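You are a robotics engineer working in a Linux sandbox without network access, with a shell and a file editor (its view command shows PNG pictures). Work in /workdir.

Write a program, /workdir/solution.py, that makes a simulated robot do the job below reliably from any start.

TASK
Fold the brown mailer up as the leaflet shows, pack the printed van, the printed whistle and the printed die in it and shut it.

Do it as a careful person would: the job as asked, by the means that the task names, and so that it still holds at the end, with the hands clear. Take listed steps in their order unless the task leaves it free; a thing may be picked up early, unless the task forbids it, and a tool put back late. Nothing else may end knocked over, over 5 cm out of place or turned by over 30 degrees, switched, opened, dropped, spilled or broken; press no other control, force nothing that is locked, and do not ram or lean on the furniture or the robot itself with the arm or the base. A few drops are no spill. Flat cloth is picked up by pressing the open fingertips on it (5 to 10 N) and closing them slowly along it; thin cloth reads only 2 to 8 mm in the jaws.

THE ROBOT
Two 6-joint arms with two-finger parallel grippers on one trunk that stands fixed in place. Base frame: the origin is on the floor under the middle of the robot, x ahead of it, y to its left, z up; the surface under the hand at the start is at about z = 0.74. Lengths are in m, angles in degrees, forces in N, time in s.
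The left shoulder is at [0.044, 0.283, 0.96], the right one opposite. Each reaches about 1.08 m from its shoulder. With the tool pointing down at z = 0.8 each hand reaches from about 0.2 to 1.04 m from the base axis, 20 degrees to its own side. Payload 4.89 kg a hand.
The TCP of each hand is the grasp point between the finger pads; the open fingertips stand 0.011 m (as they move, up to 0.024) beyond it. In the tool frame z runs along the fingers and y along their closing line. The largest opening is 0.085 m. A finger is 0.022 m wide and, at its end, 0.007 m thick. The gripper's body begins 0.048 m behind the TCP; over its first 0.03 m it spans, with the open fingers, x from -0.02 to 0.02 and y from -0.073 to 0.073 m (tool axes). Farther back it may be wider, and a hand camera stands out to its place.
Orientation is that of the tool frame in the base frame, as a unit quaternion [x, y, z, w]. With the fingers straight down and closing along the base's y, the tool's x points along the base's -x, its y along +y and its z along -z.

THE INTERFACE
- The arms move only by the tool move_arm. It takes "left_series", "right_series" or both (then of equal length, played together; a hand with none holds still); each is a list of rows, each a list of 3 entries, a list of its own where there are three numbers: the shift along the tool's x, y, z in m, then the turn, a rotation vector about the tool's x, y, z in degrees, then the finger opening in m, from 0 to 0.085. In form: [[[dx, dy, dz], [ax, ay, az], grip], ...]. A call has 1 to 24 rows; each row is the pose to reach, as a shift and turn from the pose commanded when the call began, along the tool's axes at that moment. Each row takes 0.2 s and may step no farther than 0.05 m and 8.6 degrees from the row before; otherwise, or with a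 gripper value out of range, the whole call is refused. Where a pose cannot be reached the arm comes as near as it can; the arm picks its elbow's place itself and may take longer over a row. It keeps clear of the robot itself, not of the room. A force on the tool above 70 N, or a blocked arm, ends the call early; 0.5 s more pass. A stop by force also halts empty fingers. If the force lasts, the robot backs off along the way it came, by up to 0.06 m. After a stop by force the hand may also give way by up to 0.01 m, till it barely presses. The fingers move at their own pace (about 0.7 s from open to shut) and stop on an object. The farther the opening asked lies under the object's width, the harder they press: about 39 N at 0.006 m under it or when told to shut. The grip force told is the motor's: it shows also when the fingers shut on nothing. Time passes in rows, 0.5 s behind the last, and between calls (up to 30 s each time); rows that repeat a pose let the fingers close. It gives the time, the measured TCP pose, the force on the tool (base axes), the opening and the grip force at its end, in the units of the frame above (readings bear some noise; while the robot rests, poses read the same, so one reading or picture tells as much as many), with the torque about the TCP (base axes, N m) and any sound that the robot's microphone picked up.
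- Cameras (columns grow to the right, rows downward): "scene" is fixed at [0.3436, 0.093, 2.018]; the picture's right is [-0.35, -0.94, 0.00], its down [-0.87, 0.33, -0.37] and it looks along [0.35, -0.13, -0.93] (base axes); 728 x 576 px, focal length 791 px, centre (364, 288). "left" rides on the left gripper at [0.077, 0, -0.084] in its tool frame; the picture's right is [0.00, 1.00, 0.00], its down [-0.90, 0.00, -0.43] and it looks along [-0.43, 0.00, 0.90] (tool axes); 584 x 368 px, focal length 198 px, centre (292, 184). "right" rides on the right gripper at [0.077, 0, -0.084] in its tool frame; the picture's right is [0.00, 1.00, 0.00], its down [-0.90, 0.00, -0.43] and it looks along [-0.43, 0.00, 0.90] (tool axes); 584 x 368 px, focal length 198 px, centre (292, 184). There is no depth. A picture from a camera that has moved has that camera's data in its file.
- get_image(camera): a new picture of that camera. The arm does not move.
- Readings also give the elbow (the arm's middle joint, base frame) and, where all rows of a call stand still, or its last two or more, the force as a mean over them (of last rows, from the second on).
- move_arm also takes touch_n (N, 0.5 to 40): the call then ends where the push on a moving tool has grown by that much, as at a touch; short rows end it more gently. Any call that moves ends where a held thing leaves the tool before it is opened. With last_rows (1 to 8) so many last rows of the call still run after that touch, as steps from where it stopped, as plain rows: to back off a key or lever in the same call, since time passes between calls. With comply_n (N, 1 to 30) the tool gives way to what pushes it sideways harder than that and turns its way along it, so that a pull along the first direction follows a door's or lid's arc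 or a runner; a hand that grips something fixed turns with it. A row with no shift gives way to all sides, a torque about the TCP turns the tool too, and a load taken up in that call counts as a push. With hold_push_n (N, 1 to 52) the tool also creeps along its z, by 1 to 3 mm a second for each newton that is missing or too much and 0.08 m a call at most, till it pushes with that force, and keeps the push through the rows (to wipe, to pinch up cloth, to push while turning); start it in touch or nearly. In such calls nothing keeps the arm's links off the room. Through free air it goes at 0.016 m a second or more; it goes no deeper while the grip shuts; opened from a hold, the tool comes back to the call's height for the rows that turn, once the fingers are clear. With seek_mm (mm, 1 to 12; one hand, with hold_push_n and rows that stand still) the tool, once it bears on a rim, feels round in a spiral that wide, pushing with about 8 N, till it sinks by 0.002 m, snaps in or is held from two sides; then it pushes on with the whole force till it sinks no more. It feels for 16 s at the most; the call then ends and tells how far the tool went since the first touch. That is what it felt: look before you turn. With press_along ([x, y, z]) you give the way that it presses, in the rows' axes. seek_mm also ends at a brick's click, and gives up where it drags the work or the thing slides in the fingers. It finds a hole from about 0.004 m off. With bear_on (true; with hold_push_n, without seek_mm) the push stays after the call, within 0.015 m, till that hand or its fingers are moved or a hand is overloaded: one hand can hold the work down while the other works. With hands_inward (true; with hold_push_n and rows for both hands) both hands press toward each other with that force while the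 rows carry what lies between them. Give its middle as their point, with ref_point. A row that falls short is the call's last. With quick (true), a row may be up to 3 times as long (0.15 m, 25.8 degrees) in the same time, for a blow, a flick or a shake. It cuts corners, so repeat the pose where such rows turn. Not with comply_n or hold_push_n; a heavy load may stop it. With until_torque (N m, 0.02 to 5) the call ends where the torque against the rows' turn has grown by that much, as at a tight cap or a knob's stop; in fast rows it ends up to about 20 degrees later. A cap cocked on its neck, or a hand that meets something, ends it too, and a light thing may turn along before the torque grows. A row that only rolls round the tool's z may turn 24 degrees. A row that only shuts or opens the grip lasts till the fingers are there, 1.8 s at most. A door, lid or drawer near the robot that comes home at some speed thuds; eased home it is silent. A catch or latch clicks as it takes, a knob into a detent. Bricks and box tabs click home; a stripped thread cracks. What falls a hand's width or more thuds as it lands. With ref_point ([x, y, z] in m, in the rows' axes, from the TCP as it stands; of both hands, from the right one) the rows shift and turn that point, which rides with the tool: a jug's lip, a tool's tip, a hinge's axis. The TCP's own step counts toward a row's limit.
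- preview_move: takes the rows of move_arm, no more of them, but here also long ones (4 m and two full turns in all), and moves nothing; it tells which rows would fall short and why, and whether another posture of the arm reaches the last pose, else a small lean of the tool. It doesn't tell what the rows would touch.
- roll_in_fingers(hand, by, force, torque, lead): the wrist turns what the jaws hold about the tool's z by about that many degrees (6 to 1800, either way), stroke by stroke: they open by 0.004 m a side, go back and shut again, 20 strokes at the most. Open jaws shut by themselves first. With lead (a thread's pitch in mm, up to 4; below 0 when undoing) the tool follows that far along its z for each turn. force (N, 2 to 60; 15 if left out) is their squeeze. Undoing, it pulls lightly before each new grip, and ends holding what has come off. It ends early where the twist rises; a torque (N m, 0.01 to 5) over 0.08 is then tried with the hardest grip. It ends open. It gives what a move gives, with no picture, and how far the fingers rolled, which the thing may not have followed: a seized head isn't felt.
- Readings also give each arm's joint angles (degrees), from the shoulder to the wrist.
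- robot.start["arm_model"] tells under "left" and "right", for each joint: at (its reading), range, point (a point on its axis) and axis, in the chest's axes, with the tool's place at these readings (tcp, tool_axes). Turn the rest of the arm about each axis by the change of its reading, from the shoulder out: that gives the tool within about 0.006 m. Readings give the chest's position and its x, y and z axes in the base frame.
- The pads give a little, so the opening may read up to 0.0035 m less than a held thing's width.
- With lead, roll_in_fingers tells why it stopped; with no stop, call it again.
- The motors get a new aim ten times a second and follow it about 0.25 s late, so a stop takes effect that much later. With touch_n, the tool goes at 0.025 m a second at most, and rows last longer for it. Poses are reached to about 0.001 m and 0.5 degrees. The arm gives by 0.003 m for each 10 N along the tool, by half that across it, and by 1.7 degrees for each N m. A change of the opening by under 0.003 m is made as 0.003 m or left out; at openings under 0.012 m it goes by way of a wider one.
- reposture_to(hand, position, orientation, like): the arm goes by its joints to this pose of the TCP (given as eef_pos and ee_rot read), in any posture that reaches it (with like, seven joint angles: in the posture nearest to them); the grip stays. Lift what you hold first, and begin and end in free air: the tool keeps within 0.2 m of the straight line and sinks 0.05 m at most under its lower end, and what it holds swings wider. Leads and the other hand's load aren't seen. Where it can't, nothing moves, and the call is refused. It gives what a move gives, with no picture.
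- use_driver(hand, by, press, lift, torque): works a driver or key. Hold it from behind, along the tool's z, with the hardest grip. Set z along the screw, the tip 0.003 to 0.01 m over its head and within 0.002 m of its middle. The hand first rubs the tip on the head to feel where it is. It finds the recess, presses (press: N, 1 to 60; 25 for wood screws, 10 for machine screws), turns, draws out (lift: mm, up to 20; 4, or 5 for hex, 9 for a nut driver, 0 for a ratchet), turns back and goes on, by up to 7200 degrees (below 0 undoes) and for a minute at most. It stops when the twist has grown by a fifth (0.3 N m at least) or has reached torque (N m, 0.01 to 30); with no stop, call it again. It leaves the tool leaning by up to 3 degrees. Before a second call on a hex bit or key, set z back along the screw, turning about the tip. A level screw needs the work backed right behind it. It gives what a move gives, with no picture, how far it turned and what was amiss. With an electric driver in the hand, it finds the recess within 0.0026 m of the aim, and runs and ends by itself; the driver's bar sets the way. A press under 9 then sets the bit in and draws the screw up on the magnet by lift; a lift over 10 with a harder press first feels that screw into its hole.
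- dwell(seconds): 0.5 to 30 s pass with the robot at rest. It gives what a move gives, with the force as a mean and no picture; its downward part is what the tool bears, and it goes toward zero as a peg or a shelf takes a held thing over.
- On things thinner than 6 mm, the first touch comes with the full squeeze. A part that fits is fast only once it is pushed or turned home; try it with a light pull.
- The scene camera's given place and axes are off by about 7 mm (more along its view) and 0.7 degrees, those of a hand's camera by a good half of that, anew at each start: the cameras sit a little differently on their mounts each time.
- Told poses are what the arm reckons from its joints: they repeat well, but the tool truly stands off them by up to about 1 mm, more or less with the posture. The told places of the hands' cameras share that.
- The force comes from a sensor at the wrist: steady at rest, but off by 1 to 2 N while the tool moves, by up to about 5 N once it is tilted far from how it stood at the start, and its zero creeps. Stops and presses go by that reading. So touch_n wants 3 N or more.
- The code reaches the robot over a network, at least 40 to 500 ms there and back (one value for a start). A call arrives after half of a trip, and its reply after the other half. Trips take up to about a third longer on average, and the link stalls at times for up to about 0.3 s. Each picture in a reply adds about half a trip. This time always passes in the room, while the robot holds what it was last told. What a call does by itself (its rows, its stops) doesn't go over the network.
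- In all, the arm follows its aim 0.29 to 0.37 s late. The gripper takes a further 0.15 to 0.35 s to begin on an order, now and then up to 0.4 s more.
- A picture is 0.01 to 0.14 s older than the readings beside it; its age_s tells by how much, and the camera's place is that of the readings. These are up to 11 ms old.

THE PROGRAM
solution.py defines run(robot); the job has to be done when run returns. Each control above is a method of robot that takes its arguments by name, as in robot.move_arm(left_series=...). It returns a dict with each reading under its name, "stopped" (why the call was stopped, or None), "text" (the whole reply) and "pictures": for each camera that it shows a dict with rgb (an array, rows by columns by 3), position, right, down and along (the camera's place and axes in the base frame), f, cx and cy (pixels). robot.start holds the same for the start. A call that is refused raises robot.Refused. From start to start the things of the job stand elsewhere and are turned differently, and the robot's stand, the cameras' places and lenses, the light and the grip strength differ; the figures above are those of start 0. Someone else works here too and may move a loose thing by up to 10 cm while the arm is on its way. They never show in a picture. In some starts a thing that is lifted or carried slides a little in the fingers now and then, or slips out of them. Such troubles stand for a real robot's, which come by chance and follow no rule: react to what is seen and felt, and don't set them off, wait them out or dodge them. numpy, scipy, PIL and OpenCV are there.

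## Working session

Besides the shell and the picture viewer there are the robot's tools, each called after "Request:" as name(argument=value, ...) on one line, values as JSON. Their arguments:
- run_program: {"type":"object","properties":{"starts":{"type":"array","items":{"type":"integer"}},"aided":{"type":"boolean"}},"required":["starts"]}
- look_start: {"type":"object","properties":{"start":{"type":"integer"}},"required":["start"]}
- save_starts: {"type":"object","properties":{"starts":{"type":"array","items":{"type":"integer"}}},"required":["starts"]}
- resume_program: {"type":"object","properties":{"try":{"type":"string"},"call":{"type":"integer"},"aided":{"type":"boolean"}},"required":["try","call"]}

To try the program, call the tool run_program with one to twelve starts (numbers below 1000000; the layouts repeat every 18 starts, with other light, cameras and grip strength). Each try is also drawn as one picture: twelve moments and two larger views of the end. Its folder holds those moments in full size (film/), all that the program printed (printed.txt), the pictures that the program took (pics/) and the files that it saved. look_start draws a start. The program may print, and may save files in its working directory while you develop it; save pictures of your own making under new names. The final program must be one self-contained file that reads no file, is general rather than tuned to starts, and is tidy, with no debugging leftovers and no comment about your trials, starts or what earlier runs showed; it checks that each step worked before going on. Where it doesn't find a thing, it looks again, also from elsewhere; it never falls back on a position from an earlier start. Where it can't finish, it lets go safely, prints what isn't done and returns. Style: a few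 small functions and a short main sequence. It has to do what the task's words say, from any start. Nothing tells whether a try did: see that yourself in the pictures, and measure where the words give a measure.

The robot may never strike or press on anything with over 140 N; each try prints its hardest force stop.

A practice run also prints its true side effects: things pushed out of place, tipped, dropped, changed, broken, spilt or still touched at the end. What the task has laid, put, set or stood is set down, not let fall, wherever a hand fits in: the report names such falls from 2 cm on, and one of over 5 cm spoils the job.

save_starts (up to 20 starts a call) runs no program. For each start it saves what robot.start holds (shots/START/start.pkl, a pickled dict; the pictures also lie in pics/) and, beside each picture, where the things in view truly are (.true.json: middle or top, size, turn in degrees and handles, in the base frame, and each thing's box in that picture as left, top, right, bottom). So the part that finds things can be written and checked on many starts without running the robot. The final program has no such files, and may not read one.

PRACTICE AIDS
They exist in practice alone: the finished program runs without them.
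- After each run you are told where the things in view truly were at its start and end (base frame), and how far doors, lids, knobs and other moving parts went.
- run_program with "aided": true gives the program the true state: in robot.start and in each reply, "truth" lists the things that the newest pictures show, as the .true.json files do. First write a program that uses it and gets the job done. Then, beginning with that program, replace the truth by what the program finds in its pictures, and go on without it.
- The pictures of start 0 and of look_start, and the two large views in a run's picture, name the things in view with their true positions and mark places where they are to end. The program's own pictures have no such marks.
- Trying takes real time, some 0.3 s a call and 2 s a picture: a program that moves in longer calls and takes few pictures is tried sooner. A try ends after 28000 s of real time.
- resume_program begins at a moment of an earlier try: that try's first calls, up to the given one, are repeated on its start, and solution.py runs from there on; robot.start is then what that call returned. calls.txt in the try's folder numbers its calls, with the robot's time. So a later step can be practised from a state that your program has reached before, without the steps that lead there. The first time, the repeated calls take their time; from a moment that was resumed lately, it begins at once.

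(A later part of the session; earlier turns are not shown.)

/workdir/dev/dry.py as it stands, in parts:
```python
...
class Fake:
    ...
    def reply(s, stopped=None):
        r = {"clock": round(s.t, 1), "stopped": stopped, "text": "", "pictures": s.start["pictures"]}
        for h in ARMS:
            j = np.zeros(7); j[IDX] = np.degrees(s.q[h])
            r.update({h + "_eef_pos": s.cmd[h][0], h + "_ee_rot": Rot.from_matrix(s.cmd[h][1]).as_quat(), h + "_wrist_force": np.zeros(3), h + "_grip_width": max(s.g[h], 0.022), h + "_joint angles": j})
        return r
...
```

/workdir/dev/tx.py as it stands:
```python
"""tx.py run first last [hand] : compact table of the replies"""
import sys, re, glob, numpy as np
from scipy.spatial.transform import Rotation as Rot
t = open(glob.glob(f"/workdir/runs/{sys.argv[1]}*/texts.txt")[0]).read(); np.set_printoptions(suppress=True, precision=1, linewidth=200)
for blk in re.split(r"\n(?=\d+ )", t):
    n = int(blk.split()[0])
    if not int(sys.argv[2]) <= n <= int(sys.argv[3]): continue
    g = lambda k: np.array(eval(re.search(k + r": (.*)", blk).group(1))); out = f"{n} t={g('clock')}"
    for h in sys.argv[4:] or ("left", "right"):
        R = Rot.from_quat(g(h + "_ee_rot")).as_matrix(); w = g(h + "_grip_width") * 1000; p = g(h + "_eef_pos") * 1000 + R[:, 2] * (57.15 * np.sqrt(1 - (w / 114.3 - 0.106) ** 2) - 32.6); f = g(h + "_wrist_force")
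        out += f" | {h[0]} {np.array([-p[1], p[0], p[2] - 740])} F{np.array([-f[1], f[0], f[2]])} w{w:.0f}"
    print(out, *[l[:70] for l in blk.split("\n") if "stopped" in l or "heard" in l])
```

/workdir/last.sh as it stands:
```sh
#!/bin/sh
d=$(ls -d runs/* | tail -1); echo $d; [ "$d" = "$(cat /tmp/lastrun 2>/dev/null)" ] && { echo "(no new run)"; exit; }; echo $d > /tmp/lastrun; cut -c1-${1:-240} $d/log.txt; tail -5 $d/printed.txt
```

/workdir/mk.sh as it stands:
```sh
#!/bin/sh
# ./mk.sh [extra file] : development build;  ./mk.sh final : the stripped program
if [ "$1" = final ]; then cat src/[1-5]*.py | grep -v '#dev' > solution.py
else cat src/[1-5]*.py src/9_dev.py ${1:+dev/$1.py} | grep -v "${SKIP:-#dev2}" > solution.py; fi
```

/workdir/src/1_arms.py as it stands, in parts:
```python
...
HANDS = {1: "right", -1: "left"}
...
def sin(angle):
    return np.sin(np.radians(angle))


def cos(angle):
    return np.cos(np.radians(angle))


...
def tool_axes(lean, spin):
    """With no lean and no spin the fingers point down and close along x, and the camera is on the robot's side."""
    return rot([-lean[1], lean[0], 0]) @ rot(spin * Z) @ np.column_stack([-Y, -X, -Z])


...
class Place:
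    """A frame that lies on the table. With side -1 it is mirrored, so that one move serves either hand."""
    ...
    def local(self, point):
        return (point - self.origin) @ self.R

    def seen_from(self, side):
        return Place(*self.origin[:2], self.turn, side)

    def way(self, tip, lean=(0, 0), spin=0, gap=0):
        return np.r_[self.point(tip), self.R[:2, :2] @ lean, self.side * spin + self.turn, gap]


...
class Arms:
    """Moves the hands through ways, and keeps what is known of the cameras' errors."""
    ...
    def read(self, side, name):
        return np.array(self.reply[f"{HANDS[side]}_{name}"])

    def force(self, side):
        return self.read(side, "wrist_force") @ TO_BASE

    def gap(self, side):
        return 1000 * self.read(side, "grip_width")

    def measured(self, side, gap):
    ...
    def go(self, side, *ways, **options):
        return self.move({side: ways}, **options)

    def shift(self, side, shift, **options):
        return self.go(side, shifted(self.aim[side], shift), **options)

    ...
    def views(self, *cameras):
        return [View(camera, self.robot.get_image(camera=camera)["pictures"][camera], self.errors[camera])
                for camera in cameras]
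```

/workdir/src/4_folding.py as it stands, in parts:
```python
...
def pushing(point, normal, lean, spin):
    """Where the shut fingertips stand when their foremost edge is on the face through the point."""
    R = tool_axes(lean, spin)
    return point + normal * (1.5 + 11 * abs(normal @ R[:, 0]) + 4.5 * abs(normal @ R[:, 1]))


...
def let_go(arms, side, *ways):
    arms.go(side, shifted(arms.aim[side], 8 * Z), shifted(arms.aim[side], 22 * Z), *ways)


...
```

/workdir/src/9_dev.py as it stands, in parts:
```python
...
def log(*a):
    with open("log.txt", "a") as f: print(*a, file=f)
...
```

```bash
cd /workdir && for s in 108 110 117; do echo == $s; grep -n -A14 "rolling the right wall" runs/048_start$s/log.txt | head -16 | cut -c1-170; done; python dev/tx.py 048_start108 222 228 right; head -3 runs/048_start108/calls.txt; grep -n "" runs/048_start108/calls.txt | sed -n 220,236p | cut -c1-120
```

```text
== 108
96:== rolling the right wall over
97-[211] hold l [ -5. 644.   5. -14.  -1.] e=[0.3 0.2 7.9] F=[-1. -5. 18.] w=0.0 
98-[220] raised r [207. 625.  47.  -0.  -0.] e=[2.1 0.3 2.4] F=[ 6. -2.  5.] w=0.0 
99-      bw=80 fw=83 lbe=87 lfe=93 l=-6 rbe=90 rfe=93 riw=42 rwt=13 tf=-1? | 15 647 0 tilt 0
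100-[224] back r [200. 637.  75.  25.   0.] e=[-0.   0.1 -0.1] F=[-0.  0. -0.] w=0.0 
101-      bw=80 fw=83 lbe=87 lfe=93 l=-6 rbe=90 rfe=93 riw=19 row=44 rwt=3 tf=-1? | 15 647 0 tilt 0
102-[227] rolled r [ 93. 641.  21.   0.   0.] e=[-0.5  0.2 -0.3] F=[-2. -0. -1.] w=23.6 
103-      bw=80 fw=82 lbe=87 lfe=93 l=-6? rbe=89 rfe=90 riw=97 row=89 rwt=68 tf=-1? | 15 647 0 tilt 0
104-[230] pinched r [ 95. 641.  23.   0.  -0.] e=[ 0.1  0.2 -0.7] F=[ 0.  2. -0.] w=9.2 
105-      bw=80 fw=82 lbe=87 lfe=93 l=-6? rbe=90 rfe=90 riw=112 row=90 rwt=68 tf=-1? | 15 647 0 tilt 0
106-[232] wiped r [ 95. 641.  23.   0.  -0.] e=[ 0.   0.4 15.1] F=[ 4. -7. 32.] w=9.2 
107-      bw=81 fw=82 lbe=87 lfe=93 l=-6? rbe=90 rfe=90 riw=112 row=90 rwt=69 tf=-1? | 15 647 0 tilt 0
108-[238] pressed r [ 93. 640.  62.   0.   0.] e=[-1.  -0.1  9.2] F=[-0. -6. 19.] w=0.0 
109-      bw=81 fw=82 lbe=87 lfe=93 l=-6? rbe=91 rfe=89 riw=76 row=49 rwt=43 tf=-1? | 15 647 0 tilt 0
110-[241] pressed r [ 93. 640.  61.   0.   0.] e=[-1.   0.   8.7] F=[-0. -6. 19.] w=0.0 
--
== 110
83:== rolling the right wall over
84-[175] hold l [  0. 649.   5. -14.  -1.] e=[-0.   0.1  8.5] F=[-1. -4. 17.] w=0.0 
85-[183] raised r [213. 626.  47.  -0.   0.] e=[ 1.3 -0.1  2.2] F=[ 6. -2.  5.] w=0.0 
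86-      bw=79 fw=82 lbe=86 lfe=90 l=-6 rbe=90 rfe=91 riw=42 rwt=12 tf=-1? | 21 652 -1 tilt 0
87-[187] back r [205. 638.  75.  25.  -1.] e=[-0.7 -0.3  0.4] F=[-1. -1.  1.] w=0.0 
88-      bw=79 fw=82 lbe=86 lfe=90 l=-6 rbe=90 rfe=91 riw=19 row=45 rwt=1 tf=-1? | 21 652 -1 tilt 0
89-[190] rolled r [ 98. 645.  21.  -0.  -0.] e=[-0.9  0.5 -0.2] F=[-2. -0. -0.] w=21.1 
90-      bw=79 fw=81 lbe=86 lfe=90 l=-6? rbe=89 rfe=89 riw=98 row=89 rwt=67 tf=-1? | 22 652 -1 tilt 0
91-[193] pinched r [101. 645.  23.  -0.  -0.] e=[ 0.7  0.1 -0.8] F=[ 5. -1.  0.] w=9.2 
92-      bw=80 fw=81 lbe=86 lfe=90 l=-6? rbe=90 rfe=90 riw=115 row=90 rwt=65 tf=-1? | 22 652 -1 tilt 0
93-[195] wiped r [101. 646.  18.  -0.  -1.] e=[ 0.5  1.8 10.1] F=[ 6. -4. 21.] w=9.2 
94-      bw=80 fw=81 lbe=86 lfe=90 l=-6? rbe=90 rfe=90 riw=115 row=90 rwt=65 tf=-1? | 21 652 -1 tilt 0
95-[201] pressed r [ 98. 644.  62.   0.  -0.] e=[-1.5  0.   8.9] F=[-1. -6. 19.] w=0.0 
96-      bw=81 fw=81 lbe=86 lfe=90 l=-6? rbe=93 rfe=91 riw=78 row=50 rwt=41 tf=-1? | 22 652 -1 tilt 0
97-[204] pressed r [ 98. 644.  61.   0.  -0.] e=[-1.5  0.   8.5] F=[-1. -6. 18.] w=0.0 
--
== 117
108:== rolling the right wall over
109-[222] hold l [  2. 649.   5. -14.  -1.] e=[ 0.  -0.1  8.4] F=[-2. -3. 17.] w=0.0 
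110-[230] raised r [214. 624.  48.  -0.   0.] e=[1.5 0.3 2.6] F=[ 6. -1.  5.] w=0.0 
111-      bw=80 fw=83 lbe=88 lfe=91 l=-5 rbe=91 rfe=92 riw=44 rwt=11 tf=-1? | 23 650 -1 tilt 0
112-[234] back r [206. 637.  74.  25.  -1.] e=[-0.8  0.3 -0.6] F=[-0. -0. -1.] w=0.0 
113-      bw=79 fw=83 lbe=88 lfe=91 l=-5 rbe=91 rfe=92 riw=22 row=44 rwt=1 tf=-1? | 23 650 -1 tilt 0
114-[237] rolled r [100. 643.  20.  -0.  -0.] e=[-0.2 -0.2 -0.6] F=[-2.  0. -0.] w=22.5 
115-      bw=80 fw=83 lbe=88 lfe=91 l=-5? rbe=89 rfe=90 riw=98 row=89 rwt=68 tf=-1? | 23 651 -1 tilt 0
116-[240] pinched r [103. 643.  23.  -0.  -0.] e=[ 0.3 -0.3 -0.7] F=[ 2. -1. -0.] w=9.2 
117-      bw=80 fw=83 lbe=88 lfe=91 l=-5? rbe=90 rfe=90 riw=114 row=90 rwt=66 tf=-1? | 23 651 -1 tilt 0
118-[242] wiped r [103. 645.  18.  -0.  -0.] e=[ 0.5  1.2 10.2] F=[ 4. -4. 22.] w=9.2 
119-      bw=81 fw=83 lbe=88 lfe=91 l=-5? rbe=90 rfe=90 riw=113 row=90 rwt=67 tf=-1? | 23 651 -1 tilt 0
120-[248] pressed r [101. 643.  62.   0.  -0.] e=[-1.3 -0.2  8.8] F=[-2. -3. 18.] w=0.0 
121-      bw=81 fw=83 lbe=88 lfe=91 l=-5? rbe=92 rfe=89 riw=76 row=50 rwt=43 tf=-1? | 23 651 -1 tilt 0
122-[251] pressed r [100. 643.  62.   0.  -0.] e=[-1.5 -0.4  8.7] F=[-1. -6. 18.] w=0.0 
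--
222 t=442.7 | r [234.7 637.4  12.3] F[ 0.5 -0.1  0.2] w0
223 t=447.9 | r [ 71.8 636.4  84.9] F[2.3 0.7 0.5] w0
224 t=450.0 | r [200.  637.1  74.9] F[-0.1  0.  -0.3] w0
226 t=454.3 | r [185.7 641.2  53.8] F[-0.5  0.7 -0.5] w27
227 t=459.3 | r [ 92.6 640.7  20.7] F[-1.8 -0.4 -0.8] w24
1 2.3 s move_arm
2 2.5 s get_image
3 2.8 s get_image
220:220 440.4 s move_arm
221:221 440.6 s get_image
222:222 442.7 s move_arm
223:223 447.9 s move_arm
224:224 450.0 s move_arm
225:225 450.2 s get_image
226:226 454.3 s move_arm
227:227 459.3 s move_arm
228:228 459.6 s get_image
229:229 461.4 s move_arm
230:230 463.1 s move_arm
231:231 463.3 s get_image
232:232 465.6 s move_arm
233:233 465.8 s get_image
234:234 468.3 s move_arm
235:235 471.4 s move_arm
236:236 473.0 s move_arm
```

```bash
cd /workdir && grep -h -A1 -E "rolled|pinched r|pinched l|wiped|pressed" runs/047_start7/log.txt | cut -c1-170 | head -50; python -c "import mujoco" 
```

```text
[3] rolled r [ 99. 701.  20.   0.  -0.] e=[-0.5 -0.1 -0.6] F=[-3. -1. -2.] w=21.1 
      bw=82 fw=82 lbe=87 lfe=92 rbe=89 rfe=89 riw=89 row=89 rwt=78 | 22 700 1 tilt 0
[6] pinched r [102. 702.  23.  -0.   0.] e=[ 0.5  0.6 -1. ] F=[ 3.  1. -1.] w=9.1 
      bw=81 fw=82 lbe=87 lfe=91 rbe=90 rfe=90 riw=111 row=90 rwt=69 | 23 700 1 tilt 0
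[8] wiped r [102. 703.  22.  -0.  -0.] e=[ 0.2  0.9 14. ] F=[ 6. -9. 29.] w=9.1 
      bw=82 fw=82 lbe=87 lfe=91 rbe=90 rfe=90 riw=107 row=90 rwt=74 | 22 700 1 tilt 0
--
[13] pressed r [101. 702.  60.   0.   0.] e=[-0.3 -0.2 12.4] F=[-0. -9. 25.] w=0.0 
      bw=82 fw=83 lbe=87 lfe=91 rbe=90 rfe=89 riw=96 row=90 rwt=84 | 22 700 2 tilt 0
--
[37] rolled l [-53. 698.  22.  -0.  -0.] e=[2.9 0.3 0.9] F=[9. 2. 2.] w=22.1 
      bw=88 fw=89 lbe=89 lfe=89 liw=63 low=89 lwt=98 l=-6? rbe=89? rfe=89 riw=94 row=90 rwt=85 | 21 702 2 tilt 0
[40] pinched l [-59. 698.  24.   0.  -0.] e=[-1.5 -0.3  0.1] F=[-2.  0.  1.] w=9.6 
      bw=88 fw=89 lbe=90 lfe=90 liw=109 low=90 lwt=71 l=-6? rbe=89? rfe=89 riw=94 row=90 rwt=85 | 20 702 2 tilt 0
--
[42] wiped l [-59. 699.  18.   0.  -0.] e=[-1.4  1.1  9.6] F=[-4. -4. 19.] w=9.6 
      bw=89 fw=89 lbe=90 lfe=90 liw=99 low=90 lwt=81 l=-6? rbe=89? rfe=89 riw=94 row=90 rwt=85 | 20 702 2 tilt 0
[48] pressed l [-57. 698.  60.  -0.  -0.] e=[ 0.2  0.7 12.5] F=[ 1. -4. 25.] w=0.0 
      bw=89 fw=89 lbe=90? lfe=90 liw=85 low=90 lwt=95 l=-6? rbe=89 rfe=89 riw=94 row=90 rwt=85 | 21 702 2 tilt 0
--
[110] pinched l [ 17. 756. 147.  -0.   0.] e=[-0.5  0.5  0.6] F=[ 1.  0. -1.] w=2.9 
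[112] top r [ 54. 743. 117.  30. -38.] e=[-0.4 -1.4 -0.5] F=[-0. -3.  2.] w=0.0 
--
[121] pinched r [ 17. 756. 146.  -0.  -0.] e=[-0.3 -0.6  0.2] F=[-0. -1. -1.] w=2.9 
[123] top l [-20. 742. 118. -27. -40.] e=[-0.7 -0.8  0.4] F=[ 1. -3.  2.] w=0.0 
--
[137] pinched r [ 17. 756. 172.  -0.   0.] e=[-0.1 -0.5  0.8] F=[-1. -1. -0.] w=2.9 
[145] t=723.3 SEEN [ 27.  711.2] 3.5 m=0.67 b=89 l=2 t=48 rbe=79 lbe=83 f=74 rfe=80 lfe=94 ro=98 rt=91 ri=90 lo=96 lt=86 li=90 rw=105 lw=103
```

```bash
cd /workdir && cat > dev/st.py <<'EOF'
def st(arms, side, tag, look=True):
    m = arms.measured(side, arms.aim[side][6]); F = arms.force(side); w = arms.gap(side); g = arms.read(side, "gripper_force"); n = arms.n; why = (arms.reply["stopped"] or "")[:30]; k = HANDS[side]; F2 = arms.force(-side)
    if look: arms.views("scene")
    R = tool_axes(m[3:5], m[5]); edge = m[:3] - side * w / 2 * -R[:, 1]
    log(tag, np.round(BOX.seen_from(side).local(edge)[[0, 2]], 1), F.round(), F2.round(), f"w={w:.1f}", " ".join(f"{arms.T[q]['now']:.0f}" + "?" * (arms.T[q]["n"] <= n) for q in (k + " outer wall", k + " wall top", k + " inner wall", k + " back ear", k + " front ear", "back wall", "front wall") if q in arms.T), why)
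EOF
cat > dev/g1x.py <<'EOF'
BOX = Place(15, 646.7, 0.3)
def run(robot):
    arms = Arms(robot); side = 1; box = BOX
    def astride(x, z, lean=40, gap=27):
        return box.way((x + gap / 2 * cos(lean), -6, z - gap / 2 * sin(lean)), (lean, 0), 0, gap)
    try:
        arms.go(side, box.way((185, 0, 70), (30, 0)), astride(160, 62, 50))
        for p in ((128, 62), (105, 69), (92, 71), (85, 70), (80, 69), (76, 67), (73, 64), (71, 60), (70, 56), (70, 52), (70, 48), (69, 44)):
            arms.go(side, astride(*p, 50, 29), step=15, rest=1); st(arms, side, p)
        arms.go(side, astride(66, 30, 12, 22), step=15, rest=1); st(arms, side, 30)
        arms.go(side, astride(66, 16, 0, 22), astride(67, 21, 0, 22), step=15, rest=1); st(arms, side, "rolled")
        arms.go(side, box.way((79, -6, 24), gap=14), rest=3); st(arms, side, "14")
        arms.go(side, box.way((80, -6, 24), gap=11), rest=4); st(arms, side, "11")
        arms.go(side, box.way((80, -6, 8), gap=11), step=4, rest=2); st(arms, side, "wiped")
        arms.go(side, box.way((80, -6, 8), gap=20), rest=3); st(arms, side, "20")
    except Failed as e:
        log("FAILED", e); st(arms, side, "failed")
EOF
cat dev/st.py dev/g1x.py > dev/g1.py; ./mk.sh g1
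```

```text
(no output)
```

Request:
resume_program(try="048_start108", call=225, aided=true)

```text
start 108: the program ran to its end; ended at 488 s after 38 calls; force stops 0; side effects: mailer is still touched; mailer right inner is still touched; picture: runs/049_start108/film.png
truly, at the start (base frame, m): brown mailer middle [0.727, 0.006, 0.741], turned -66.0 degrees; printed van middle [0.736, -0.26, 0.75], turned 167.0 degrees; brown mailer inside top [0.73, 0.007, 0.743], turned -66.0 degrees; printed whistle middle [0.915, -0.212, 0.748], turned -3.0 degrees; printed die middle [1.008, 0.144, 0.75], turned -16.0 degrees; nozzle middle [0.775, 0.335, 0.761], turned -90.0 degrees; nozzle holder middle [0.771, 0.335, 0.749], turned -90.0 degrees; brown mailer left inner wall middle [0.656, 0.167, 0.741], turned to -0.0 degrees (shut 90.0, open 0.0); silicone sock middle [0.715, 0.47, 0.757], turned 0.0 degrees; brown mailer right inner wall middle [0.797, -0.156, 0.741], turned to -0.0 degrees (shut 90.0, open 0.0); brown mailer right front ear middle [0.695, -0.12, 0.741], turned to -0.0 degrees (shut 90.0, open 0.0); brown mailer left wall top middle [0.668, 0.138, 0.741], turned to -0.0 degrees (shut 90.0, open 0.0); brown mailer right wall top middle [0.785, -0.127, 0.741], turned to -0.0 degrees (shut 90.0, open 0.0); brown mailer left back ear middle [0.758, 0.131, 0.741], turned to 0.0 degrees (shut 90.0, open 0.0); brown mailer left outer wall middle [0.681, 0.109, 0.741], turned to -0.0 degrees (shut 90.0, open 0.0); brown mailer right outer wall middle [0.772, -0.097, 0.741], turned to -0.0 degrees (shut 90.0, open 0.0)
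truly, at the end (base frame, m): brown mailer middle [0.647, -0.016, 0.741], turned -90.0 degrees; printed van middle [0.732, -0.344, 0.75], turned 172.0 degrees; brown mailer inside top [0.651, -0.016, 0.743], turned -90.0 degrees; printed whistle middle [0.915, -0.212, 0.748], turned -3.0 degrees; printed die middle [1.008, 0.144, 0.75], turned -16.0 degrees; brown mailer right outer wall middle [0.648, -0.099, 0.771], turned to 89.5 degrees (shut 90.0, open 0.0); brown mailer right inner wall middle [0.648, -0.089, 0.774], turned to 106.5 degrees (shut 90.0, open 0.0); brown mailer right front ear middle [0.615, -0.096, 0.772], turned to 89.4 degrees (shut 90.0, open 0.0); brown mailer right wall top middle [0.648, -0.096, 0.801], turned to 65.8 degrees (shut 90.0, open 0.0); brown mailer right back ear middle [0.681, -0.096, 0.772], turned to 89.3 degrees (shut 90.0, open 0.0); brown mailer front wall middle [0.592, -0.016, 0.77], turned to 81.9 degrees (shut 90.0, open 0.0); brown mailer left front ear middle [0.614, 0.063, 0.772], turned to 92.6 degrees (shut 90.0, open 0.0); brown mailer back wall middle [0.703, -0.015, 0.77], turned to 80.8 degrees (shut 90.0, open 0.0); brown mailer left back ear middle [0.68, 0.065, 0.772], turned to 87.3 degrees (shut 90.0, open 0.0); brown mailer left outer wall middle [0.647, 0.097, 0.742], turned to 0.0 degrees (shut 90.0, open 0.0); brown mailer right lid wing middle [0.722, -0.108, 0.847], turned to 0.1 degrees (shut 90.0, open 0.0)
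truly, parts that move: brown mailer left inner wall turns from 90 (shut) to 0 (open) degrees: -0 at the start, -0 to -0 on the way, -0 at the end; brown mailer right inner wall turns from 90 (shut) to 0 (open) degrees: -0 at the start, -0 to 110.8 on the way, 106.5 at the end; brown mailer right front ear turns from 90 (shut) to 0 (open) degrees: -0 at the start, -57.3 to 167.9 on the way, 89.4 at the end; brown mailer left wall top turns from 90 (shut) to 0 (open) degrees: -0 at the start, -0 to 0.6 on the way, 0.4 at the end; brown mailer right wall top turns from 90 (shut) to 0 (open) degrees: -0 at the start, -0 to 76.9 on the way, 65.8 at the end; brown mailer left back ear turns from 90 (shut) to 0 (open) degrees: 0 at the start, -34.7 to 162.1 on the way, 87.3 at the end; brown mailer left outer wall turns from 90 (shut) to 0 (open) degrees: -0 at the start, -0 to -0 on the way, 0 at the end; brown mailer right outer wall turns from 90 (shut) to 0 (open) degrees: -0 at the start, -0.1 to 94 on the way, 89.5 at the end
```

```bash
cd /workdir && ./last.sh
```

```text
runs/049_start108
(128, 62) [128.1  62.2] [-0.  0. -1.] [-1. -3. 20.] w=29.6 55 3 19 90 93 80 83 
(105, 69) [104.7  69.2] [ 0.  0. -1.] [-1. -3. 20.] w=29.6 73 3 19 90 93 80 83 
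(92, 71) [91.5 70.9] [-0.  0. -0.] [-2. -3. 20.] w=29.6 84 3 19 90 93 80 83 
(85, 70) [85.1 70.5] [-0. -1. -0.] [-2. -3. 19.] w=29.6 89 3 19 90 93 80 83 
(80, 69) [80.3 69.5] [2. 1. 2.] [-1. -3. 20.] w=29.6 91 8 23 96 99 79 83 
(76, 67) [76.9 68.6] [ 3. -1.  5.] [-2. -3. 19.] w=29.9 93 12 26 106 116 79 82 
(73, 64) [73.6 67.4] [4. 0. 7.] [-2. -2. 19.] w=30.4 94 20 30 114 130 79 82 
(71, 60) [70.7 64.3] [ 0. -0.  9.] [-1. -2. 19.] w=30.8 93 45 30 109 123 79 82 
(70, 56) [69.8 59.9] [ 0. -1.  8.] [-2. -2. 19.] w=30.8 92 74 28 104 111 79 82 
(70, 52) [69.2 59.3] [ 1. -1. 14.] [-1. -2. 19.] w=31.6 93 76 29 104 110 79 82 
(70, 48) [69.1 59.2] [ 1. -4. 24.] [-1. -2. 18.] w=32.8 93 76 29 104 110 80 82 
(69, 44) [69.  59.1] [ 3. -7. 33.] [-1. -1. 18.] w=32.8 93 77 29 105 110 80 82 
30 [65.8 30. ] [-2. -2.  1.] [-1. -2. 19.] w=22.8 89 74 88 89 89 80 82 
rolled [66.5 20.6] [-1. -2. -1.] [-2. -2. 19.] w=22.8 89 71 96 89 89 80 82 
14 [71.9 22.9] [-2. -1. -2.] [-1. -2. 19.] w=13.9 89 71 103 89 89 80 82 
11 [73.1 23.1] [-4. -1.  0.] [-1. -2. 19.] w=12.1 90 70 107 90 89 80 82 
   resumed after stopped in row 1 (right hand): the held thing left the tool;
wiped [74.2  8. ] [-1. -0.  2.] [ 0. -0.  2.] w=11.2 90 67 111 90 90 81 82 
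20 [69.4  8.2] [-1. -0.  1.] [ 1. -1.  2.] w=20.4 90 66 106 89 89 81 82 
```

```bash
cd /workdir && cat > dev/g1x.py <<'EOF'
BOX = Place(15, 646.7, 0.3)
def run(robot):
    arms = Arms(robot); side = 1; box = BOX
    def astride(x, z, gap, lean=50):
        return box.way((x + gap / 2 * cos(lean), -6, z - gap / 2 * sin(lean)), (lean, 0), 0, gap)
    def inside(angle, r=42):
        along, normal = np.array([-cos(angle), 0, -sin(angle)]), np.array([-sin(angle), 0, cos(angle)])
        return box.way(pushing((76.8, -3, 61.5) + r * along, normal, (-20, 0), -90), (-20, 0), -90)
    try:
        arms.go(side, box.way((185, 0, 70), (30, 0)), astride(160, 62, 32))
        for p in ((128, 62, 32), (100, 73, 32), (78, 75, 32), (67, 66, 32), (70, 58, 27), (72, 55, 22)):
            arms.go(side, astride(*p), step=15, rest=1); st(arms, side, p)
        let_go(arms, -side, box.way((-15, -3, 75), (-20, 0), -90), inside(-10)); st(arms, side, "over")
        for a in (20, 40, 60, 70, 80, 85, 90, 95):
            arms.go(-side, inside(a), step=10, rest=1); st(arms, side, a)
        for k in range(3):
            arms.shift(side, -3 * Z, rest=3); st(arms, side, "press")
        arms.shift(side, 9 * Z, rest=3); st(arms, side, "up")
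        arms.go(-side, inside(50), inside(10)); st(arms, side, "L away")
        arms.go(side, astride(78, 70, 32), astride(110, 90, 32)); st(arms, side, "R away")
    except Failed as e:
        log("FAILED", e); st(arms, side, "failed")
EOF
cat dev/st.py dev/g1x.py > dev/g1.py; ./mk.sh g1
```

```text
(no output)
```

Request:
resume_program(try="048_start108", call=225, aided=true)

```text
start 108: the program ran to its end; ended at 495 s after 45 calls; force stops 0; side effects: mailer right inner is still touched; picture: runs/050_start108/film.png
truly, at the start (base frame, m): brown mailer middle [0.727, 0.006, 0.741], turned -66.0 degrees; printed van middle [0.736, -0.26, 0.75], turned 167.0 degrees; brown mailer inside top [0.73, 0.007, 0.743], turned -66.0 degrees; printed whistle middle [0.915, -0.212, 0.748], turned -3.0 degrees; printed die middle [1.008, 0.144, 0.75], turned -16.0 degrees; nozzle middle [0.775, 0.335, 0.761], turned -90.0 degrees; nozzle holder middle [0.771, 0.335, 0.749], turned -90.0 degrees; brown mailer left inner wall middle [0.656, 0.167, 0.741], turned to -0.0 degrees (shut 90.0, open 0.0); silicone sock middle [0.715, 0.47, 0.757], turned 0.0 degrees; brown mailer right inner wall middle [0.797, -0.156, 0.741], turned to -0.0 degrees (shut 90.0, open 0.0); brown mailer right front ear middle [0.695, -0.12, 0.741], turned to -0.0 degrees (shut 90.0, open 0.0); brown mailer left wall top middle [0.668, 0.138, 0.741], turned to -0.0 degrees (shut 90.0, open 0.0); brown mailer right wall top middle [0.785, -0.127, 0.741], turned to -0.0 degrees (shut 90.0, open 0.0); brown mailer left back ear middle [0.758, 0.131, 0.741], turned to 0.0 degrees (shut 90.0, open 0.0); brown mailer left outer wall middle [0.681, 0.109, 0.741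], turned to -0.0 degrees (shut 90.0, open 0.0); brown mailer right outer wall middle [0.772, -0.097, 0.741], turned to -0.0 degrees (shut 90.0, open 0.0)
truly, at the end (base frame, m): brown mailer middle [0.647, -0.01, 0.741], turned -90.0 degrees; printed van middle [0.732, -0.344, 0.75], turned 172.0 degrees; brown mailer inside top [0.651, -0.01, 0.743], turned -90.0 degrees; printed whistle middle [0.915, -0.212, 0.748], turned -3.0 degrees; printed die middle [1.008, 0.144, 0.75], turned -16.0 degrees; brown mailer right inner wall middle [0.647, -0.083, 0.8], turned to 69.4 degrees (shut 90.0, open 0.0); brown mailer right wall top middle [0.647, -0.113, 0.799], turned to 45.9 degrees (shut 90.0, open 0.0); brown mailer right front ear middle [0.614, -0.09, 0.772], turned to 89.4 degrees (shut 90.0, open 0.0); brown mailer right back ear middle [0.68, -0.092, 0.772], turned to 84.9 degrees (shut 90.0, open 0.0); brown mailer front wall middle [0.591, -0.01, 0.77], turned to 82.7 degrees (shut 90.0, open 0.0); brown mailer right outer wall middle [0.647, -0.104, 0.769], turned to 68.7 degrees (shut 90.0, open 0.0); brown mailer back wall middle [0.703, -0.01, 0.77], turned to 81.0 degrees (shut 90.0, open 0.0); brown mailer lid middle [0.72, -0.01, 0.847], turned to -6.0 degrees (shut 90.0, open 0.0); brown mailer right lid wing middle [0.72, -0.103, 0.847], turned to 0.1 degrees (shut 90.0, open 0.0); brown mailer left front ear middle [0.614, 0.069, 0.772], turned to 92.4 degrees (shut 90.0, open 0.0); brown mailer left back ear middle [0.68, 0.071, 0.772], turned to 87.2 degrees (shut 90.0, open 0.0)
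truly, parts that move: brown mailer left inner wall turns from 90 (shut) to 0 (open) degrees: -0 at the start, -0 to -0 on the way, -0 at the end; brown mailer right inner wall turns from 90 (shut) to 0 (open) degrees: -0 at the start, -0 to 108.6 on the way, 69.4 at the end; brown mailer right front ear turns from 90 (shut) to 0 (open) degrees: -0 at the start, -0 to 110 on the way, 89.4 at the end; brown mailer left wall top turns from 90 (shut) to 0 (open) degrees: -0 at the start, -0 to -0 on the way, -0 at the end; brown mailer right wall top turns from 90 (shut) to 0 (open) degrees: -0 at the start, -0 to 77.1 on the way, 45.9 at the end; brown mailer left back ear turns from 90 (shut) to 0 (open) degrees: 0 at the start, 0 to 87.4 on the way, 87.2 at the end; brown mailer left outer wall turns from 90 (shut) to 0 (open) degrees: -0 at the start, -0 to -0 on the way, 0 at the end; brown mailer right outer wall turns from 90 (shut) to 0 (open) degrees: -0 at the start, -0 to 92.5 on the way, 68.7 at the end
```

```bash
cd /workdir && ./last.sh
```

```text
runs/050_start108
(128, 62, 32) [128.   61.8] [-0.  0. -1.] [-1. -3. 19.] w=31.6 55 3 19 90 93 80 83 
(100, 73, 32) [100.4  72.4] [-0.  1. -0.] [-1. -3. 19.] w=31.6 77 3 19 90 93 80 83 
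(78, 75, 32) [78.9 74.9] [ 1.  1. -0.] [-2. -3. 20.] w=31.6 91 7 22 92 93 79 83 
(67, 66, 32) [67.7 67.5] [ 2. -1.  4.] [-2. -3. 20.] w=32.0 92 32 39 103 110 79 83 
(70, 58, 27) [69.6 59.8] [-1.  2.  4.] [-1. -3. 19.] w=27.5 87 70 34 90 93 79 83 
(72, 55, 22) [71.  58.5] [-2.  1.  6.] [-1. -3. 19.] w=24.0 86 77 36 88 93 79 83 
over [71.  58.5] [-2. -1.  7.] [ 0. -1. -0.] w=24.0 86 77 36 88 93 80 83 
20 [71.1 57.3] [-2. -1.  6.] [ 1. -0.  2.] w=23.1 86 73 50 88 92 80 83 
   resumed after stopped in row 3 (right hand): the held thing left the tool;
40 [71.3 56.2] [-0. -1.  2.] [ 0. -0. -1.] w=22.8 87 74 55 89 90 80 83 
60 [71.4 55.6] [-1. -0.  1.] [-1.  0.  2.] w=21.9 88 75 72 89 90 80 83 
70 [71.5 55.4] [-0. -0. -0.] [-1. -0.  2.] w=21.9 89 75 82 89 90 80 83 
80 [71.6 55.3] [ 0. -1. -1.] [-2. -0.  2.] w=21.9 89 73 93 89 89 80 83 
85 [71.8 55.4] [ 1. -1. -0.] [-2.  0.  2.] w=21.9 89 71 100 89 89 80 83 
90 [72.1 55.3] [ 2.  0. -1.] [-4. -0.  2.] w=21.9 90 71 104 90 89 80 83 
95 [73.  55.6] [ 5.  0. -1.] [-7. -0.  5.] w=22.4 90 70 106 90 89 80 83 
press [72.8 55.4] [ 3. -0.  5.] [-2.  1.  2.] w=22.8 90 70 109 90 90 81 83 
press [72.4 55. ] [ 3. -1. 10.] [-2.  1.  1.] w=23.6 90 70 109 90 90 81 83 
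press [72.  54.6] [ 3. -2. 17.] [-2.  1.  1.] w=24.5 90 70 108 90 90 81 83 
up [71.4 56. ] [ 2.  1. -2.] [-3. -1.  2.] w=24.0 90 70 108 90 90 81 83 
   resumed after stopped in row 2 (right hand): the held thing left the tool;
L away [71.6 57. ] [-1. -1.  0.] [ 1. -0. -1.] w=22.4 85 57 76 88 89 81 83 
R away [110.3  89.9] [-0.  0. -1.] [ 1. -0.  1.] w=32.0 69 46 69 85 89 81 83 
```

```bash
cd /workdir && python - <<'EOF'
s=open('dev/g1x.py').read()
a=s.index("        for p in"); b=s.index("        arms.shift(side, 9")
s=s[:a]+'''        arms.go(side, *[astride(*p) for p in ((128, 62, 32), (100, 73, 32), (78, 75, 32), (67, 66, 32), (70, 58, 27), (72, 55, 22))], step=15, rest=1)
        let_go(arms, -side, box.way((-15, -3, 75), (-20, 0), -90), inside(-10)); st(arms, side, "over")
        arms.go(-side, *map(inside, range(0, 91, 10)), step=10, rest=1); st(arms, side, 90)
        for k in range(4):
            arms.shift(-side, 2.5 * X, rest=2); st(arms, side, "L")
        for k in range(5):
            arms.shift(side, -3 * Z, rest=3); st(arms, side, "press")
'''+s[b:].replace("9 * Z","15 * Z")
open('dev/g1x.py','w').write(s)
EOF
cat dev/st.py dev/g1x.py > dev/g1.py; ./mk.sh g1
```

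```text
(no output)
```

Request:
resume_program(try="048_start108", call=225, aided=true)

```text
start 108: the program ran to its end; ended at 491 s after 33 calls; force stops 0; side effects: none; picture: runs/051_start108/film.png
truly, at the start (base frame, m): brown mailer middle [0.727, 0.006, 0.741], turned -66.0 degrees; printed van middle [0.736, -0.26, 0.75], turned 167.0 degrees; brown mailer inside top [0.73, 0.007, 0.743], turned -66.0 degrees; printed whistle middle [0.915, -0.212, 0.748], turned -3.0 degrees; printed die middle [1.008, 0.144, 0.75], turned -16.0 degrees; nozzle middle [0.775, 0.335, 0.761], turned -90.0 degrees; nozzle holder middle [0.771, 0.335, 0.749], turned -90.0 degrees; brown mailer left inner wall middle [0.656, 0.167, 0.741], turned to -0.0 degrees (shut 90.0, open 0.0); silicone sock middle [0.715, 0.47, 0.757], turned 0.0 degrees; brown mailer right inner wall middle [0.797, -0.156, 0.741], turned to -0.0 degrees (shut 90.0, open 0.0); brown mailer right front ear middle [0.695, -0.12, 0.741], turned to -0.0 degrees (shut 90.0, open 0.0); brown mailer left wall top middle [0.668, 0.138, 0.741], turned to -0.0 degrees (shut 90.0, open 0.0); brown mailer right wall top middle [0.785, -0.127, 0.741], turned to -0.0 degrees (shut 90.0, open 0.0); brown mailer left back ear middle [0.758, 0.131, 0.741], turned to 0.0 degrees (shut 90.0, open 0.0); brown mailer left outer wall middle [0.681, 0.109, 0.741], turned to -0.0 degrees (shut 90.0, open 0.0); brown mailer right outer wall middle [0.772, -0.097, 0.741], turned to -0.0 degrees (shut 90.0, open 0.0)
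truly, at the end (base frame, m): brown mailer middle [0.647, -0.016, 0.741], turned -90.0 degrees; printed van middle [0.732, -0.344, 0.75], turned 172.0 degrees; brown mailer inside top [0.651, -0.016, 0.743], turned -90.0 degrees; printed whistle middle [0.915, -0.212, 0.748], turned -3.0 degrees; printed die middle [1.008, 0.144, 0.75], turned -16.0 degrees; brown mailer right wall top middle [0.647, -0.096, 0.8], turned to 79.1 degrees (shut 90.0, open 0.0); brown mailer right inner wall middle [0.647, -0.092, 0.773], turned to 100.0 degrees (shut 90.0, open 0.0); brown mailer front wall middle [0.594, -0.016, 0.77], turned to 88.5 degrees (shut 90.0, open 0.0); brown mailer lid middle [0.707, -0.016, 0.849], turned to -6.5 degrees (shut 90.0, open 0.0); brown mailer right outer wall middle [0.647, -0.099, 0.771], turned to 89.6 degrees (shut 90.0, open 0.0); brown mailer right front ear middle [0.617, -0.096, 0.77], turned to 89.4 degrees (shut 90.0, open 0.0); brown mailer back wall middle [0.699, -0.016, 0.771], turned to 88.3 degrees (shut 90.0, open 0.0); brown mailer right back ear middle [0.677, -0.096, 0.77], turned to 89.4 degrees (shut 90.0, open 0.0); brown mailer right lid wing middle [0.707, -0.109, 0.849], turned to 0.1 degrees (shut 90.0, open 0.0); brown mailer left front ear middle [0.617, 0.063, 0.77], turned to 92.5 degrees (shut 90.0, open 0.0); brown mailer left back ear middle [0.676, 0.065, 0.77], turned to 87.3 degrees (shut 90.0, open 0.0)
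truly, parts that move: brown mailer left inner wall turns from 90 (shut) to 0 (open) degrees: -0 at the start, -0 to -0 on the way, -0 at the end; brown mailer right inner wall turns from 90 (shut) to 0 (open) degrees: -0 at the start, -0 to 111 on the way, 100 at the end; brown mailer right front ear turns from 90 (shut) to 0 (open) degrees: -0 at the start, -0 to 93 on the way, 89.4 at the end; brown mailer left wall top turns from 90 (shut) to 0 (open) degrees: -0 at the start, -0 to -0 on the way, -0 at the end; brown mailer right wall top turns from 90 (shut) to 0 (open) degrees: -0 at the start, -0 to 80.7 on the way, 79.1 at the end; brown mailer left back ear turns from 90 (shut) to 0 (open) degrees: 0 at the start, 0 to 87.4 on the way, 87.3 at the end; brown mailer left outer wall turns from 90 (shut) to 0 (open) degrees: -0 at the start, -0 to 0.6 on the way, 0.6 at the end; brown mailer right outer wall turns from 90 (shut) to 0 (open) degrees: -0 at the start, -0 to 90.4 on the way, 89.6 at the end
```

```bash
cd /workdir && ./last.sh
```

```text
runs/051_start108
over [70.7 58.5] [-1. -1.  8.] [ 0. -0. -0.] w=23.1 87 77 34 92 93 80 82 
90 [73.1 54.9] [ 3. -0.  1.] [-3.  0.  2.] w=22.8 89 71 103 90 89 80 83 
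L [73. 55.] [ 3. -0.  1.] [-3.  1.  0.] w=23.1 90 70 108 90 90 80 83 
L [72.8 55.1] [ 2. -0.  1.] [-2. -0.  0.] w=23.1 90 70 110 90 90 81 83 
L [73.6 55.1] [ 5. -0.  1.] [-6. -0.  1.] w=23.1 90 70 110 90 90 81 83 
L [74.6 55. ] [7. 0. 1.] [-9. -1.  1.] w=22.8 90 69 111 90 90 81 83 
press [74.7 55.1] [ 6. -2.  7.] [-8. -0.  1.] w=23.1 90 69 111 90 90 81 83 
press [74.1 54.9] [ 8. -4. 14.] [-9.  0.  0.] w=24.5 90 69 111 90 90 81 83 
press [74.3 54.8] [ 7. -2. 20.] [-8.  1. -0.] w=24.8 90 71 109 90 90 82 83 
press [74.2 54.5] [ 7. -3. 25.] [-7.  2.  0.] w=26.0 90 74 106 90 90 82 83 
press [74.1 54.2] [ 9. -6. 32.] [-7.  2. -0.] w=26.9 90 80 101 90 90 82 83 
   resumed after stopped in row 4 (right hand): the held thing left the tool;
up [73.7 58.1] [10.  2.  3.] [-9. -2. -0.] w=24.5 90 80 100 90 90 88 88 
   resumed after stopped in row 2 (right hand): the held thing left the tool;
L away [70.7 55.9] [-1. -0. -1.] [ 1. -1. -0.] w=21.9 90 79 100 89 89 88 88 
R away [109.9  89.9] [-0. -0. -1.] [ 1. -0. -0.] w=32.0 90 79 100 89 89 88 88 
```

```bash
cd /workdir && grep -c . runs/051_start108/texts.txt; grep -n -i "heard\|click" runs/051_start108/texts.txt runs/047_start7/texts.txt | head; python dev/tx.py 051 18 33; python dev/tx.py 047 8 18 right
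```

```text
402
runs/047_start7/texts.txt:214:heard: click
runs/047_start7/texts.txt:719:heard: click
19 t=476.1 | l [ 86.9 643.6  10.4] F[-7.9  0.9 -0.2] w0 | r [ 97.3 642.2  45.4] F[ 6.7 -2.1 19.5] w25
21 t=478.0 | l [ 86.9 643.7  10.1] F[-7.1  1.6  0. ] w0 | r [ 97.7 642.3  44.6] F[ 7.3 -3.1 25.3] w26
23 t=480.5 | l [ 86.8 643.8   9.3] F[-7.1  2.5 -0.1] w0 | r [ 97.9 642.3  44. ] F[ 9.  -6.1 32.5] w27
25 t=483.6 | l [ 87.3 643.1  10.4] F[-2.6 -0.6  2.3] w0 | r [ 97.6 642.   46.4] F[ 3.   0.7 -0.6] w24 stopped in row 4 (right hand): the held thing left the tool; the comma
26 t=485.2 | l [ 88.6 643.8  15.8] F[-6.1 -0.4 -0.3] w0 | r [ 98.9 642.8  49. ] F[5.4 0.1 2.7] w24
27 t=486.4 | l [ 87.5 643.5  15.7] F[-9.3 -2.1 -0.5] w0 | r [ 96.8 642.4  48.9] F[10.   1.9  3.2] w24
29 t=487.8 | l [ 50.8 643.3  56.7] F[ 0.2 -0.2 -0.2] w0 | r [ 92.6 641.1  47.1] F[-0.3 -0.2 -0.5] w22 stopped in row 2 (right hand): the held thing left the tool; the comma
30 t=488.9 | l [ 49.4 643.9  57.4] F[ 0.9 -0.8 -0.3] w0 | r [ 92.7 641.   47.5] F[-0.7 -0.5 -1.1] w22
32 t=490.6 | l [ 50.3 643.6  57.4] F[ 0.8 -0.1 -0.3] w0 | r [135.2 640.8  77.6] F[-0.5 -0.1 -0.7] w32
8 t=451.9 | r [102.1 702.6  22. ] F[ 6.4 -8.7 29.1] w9
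10 t=454.6 | r [101.6 701.7   8. ] F[-0.8 -0.7 -0.8] w12
11 t=458.0 | r [101.2 702.3  71.1] F[-1.1 -0.2 -1.1] w0
12 t=459.5 | r [101.  702.1  62. ] F[-1.1 -1.1 -0.6] w0 stopped in row 1 (right hand): the force on the tool changed by as muc
13 t=461.9 | r [100.7 701.9  60.4] F[-0.4 -9.2 25.4] w0 heard: click
15 t=464.1 | r [191.5 673.2 130.3] F[-1.9 -0.3  0. ] w0
16 t=467.9 | r [191.9 673.4 130.3] F[-1.9 -0.6  0.4] w0
17 t=471.7 | r [ 42.2 697.7  14.5] F[-0.5  0.3  0.1] w0
18 t=473.2 | r [ 42.1 697.9   4.9] F[-1.1 -0.7  1.9] w0 stopped in row 1 (right hand): the force on the tool changed by as muc
```

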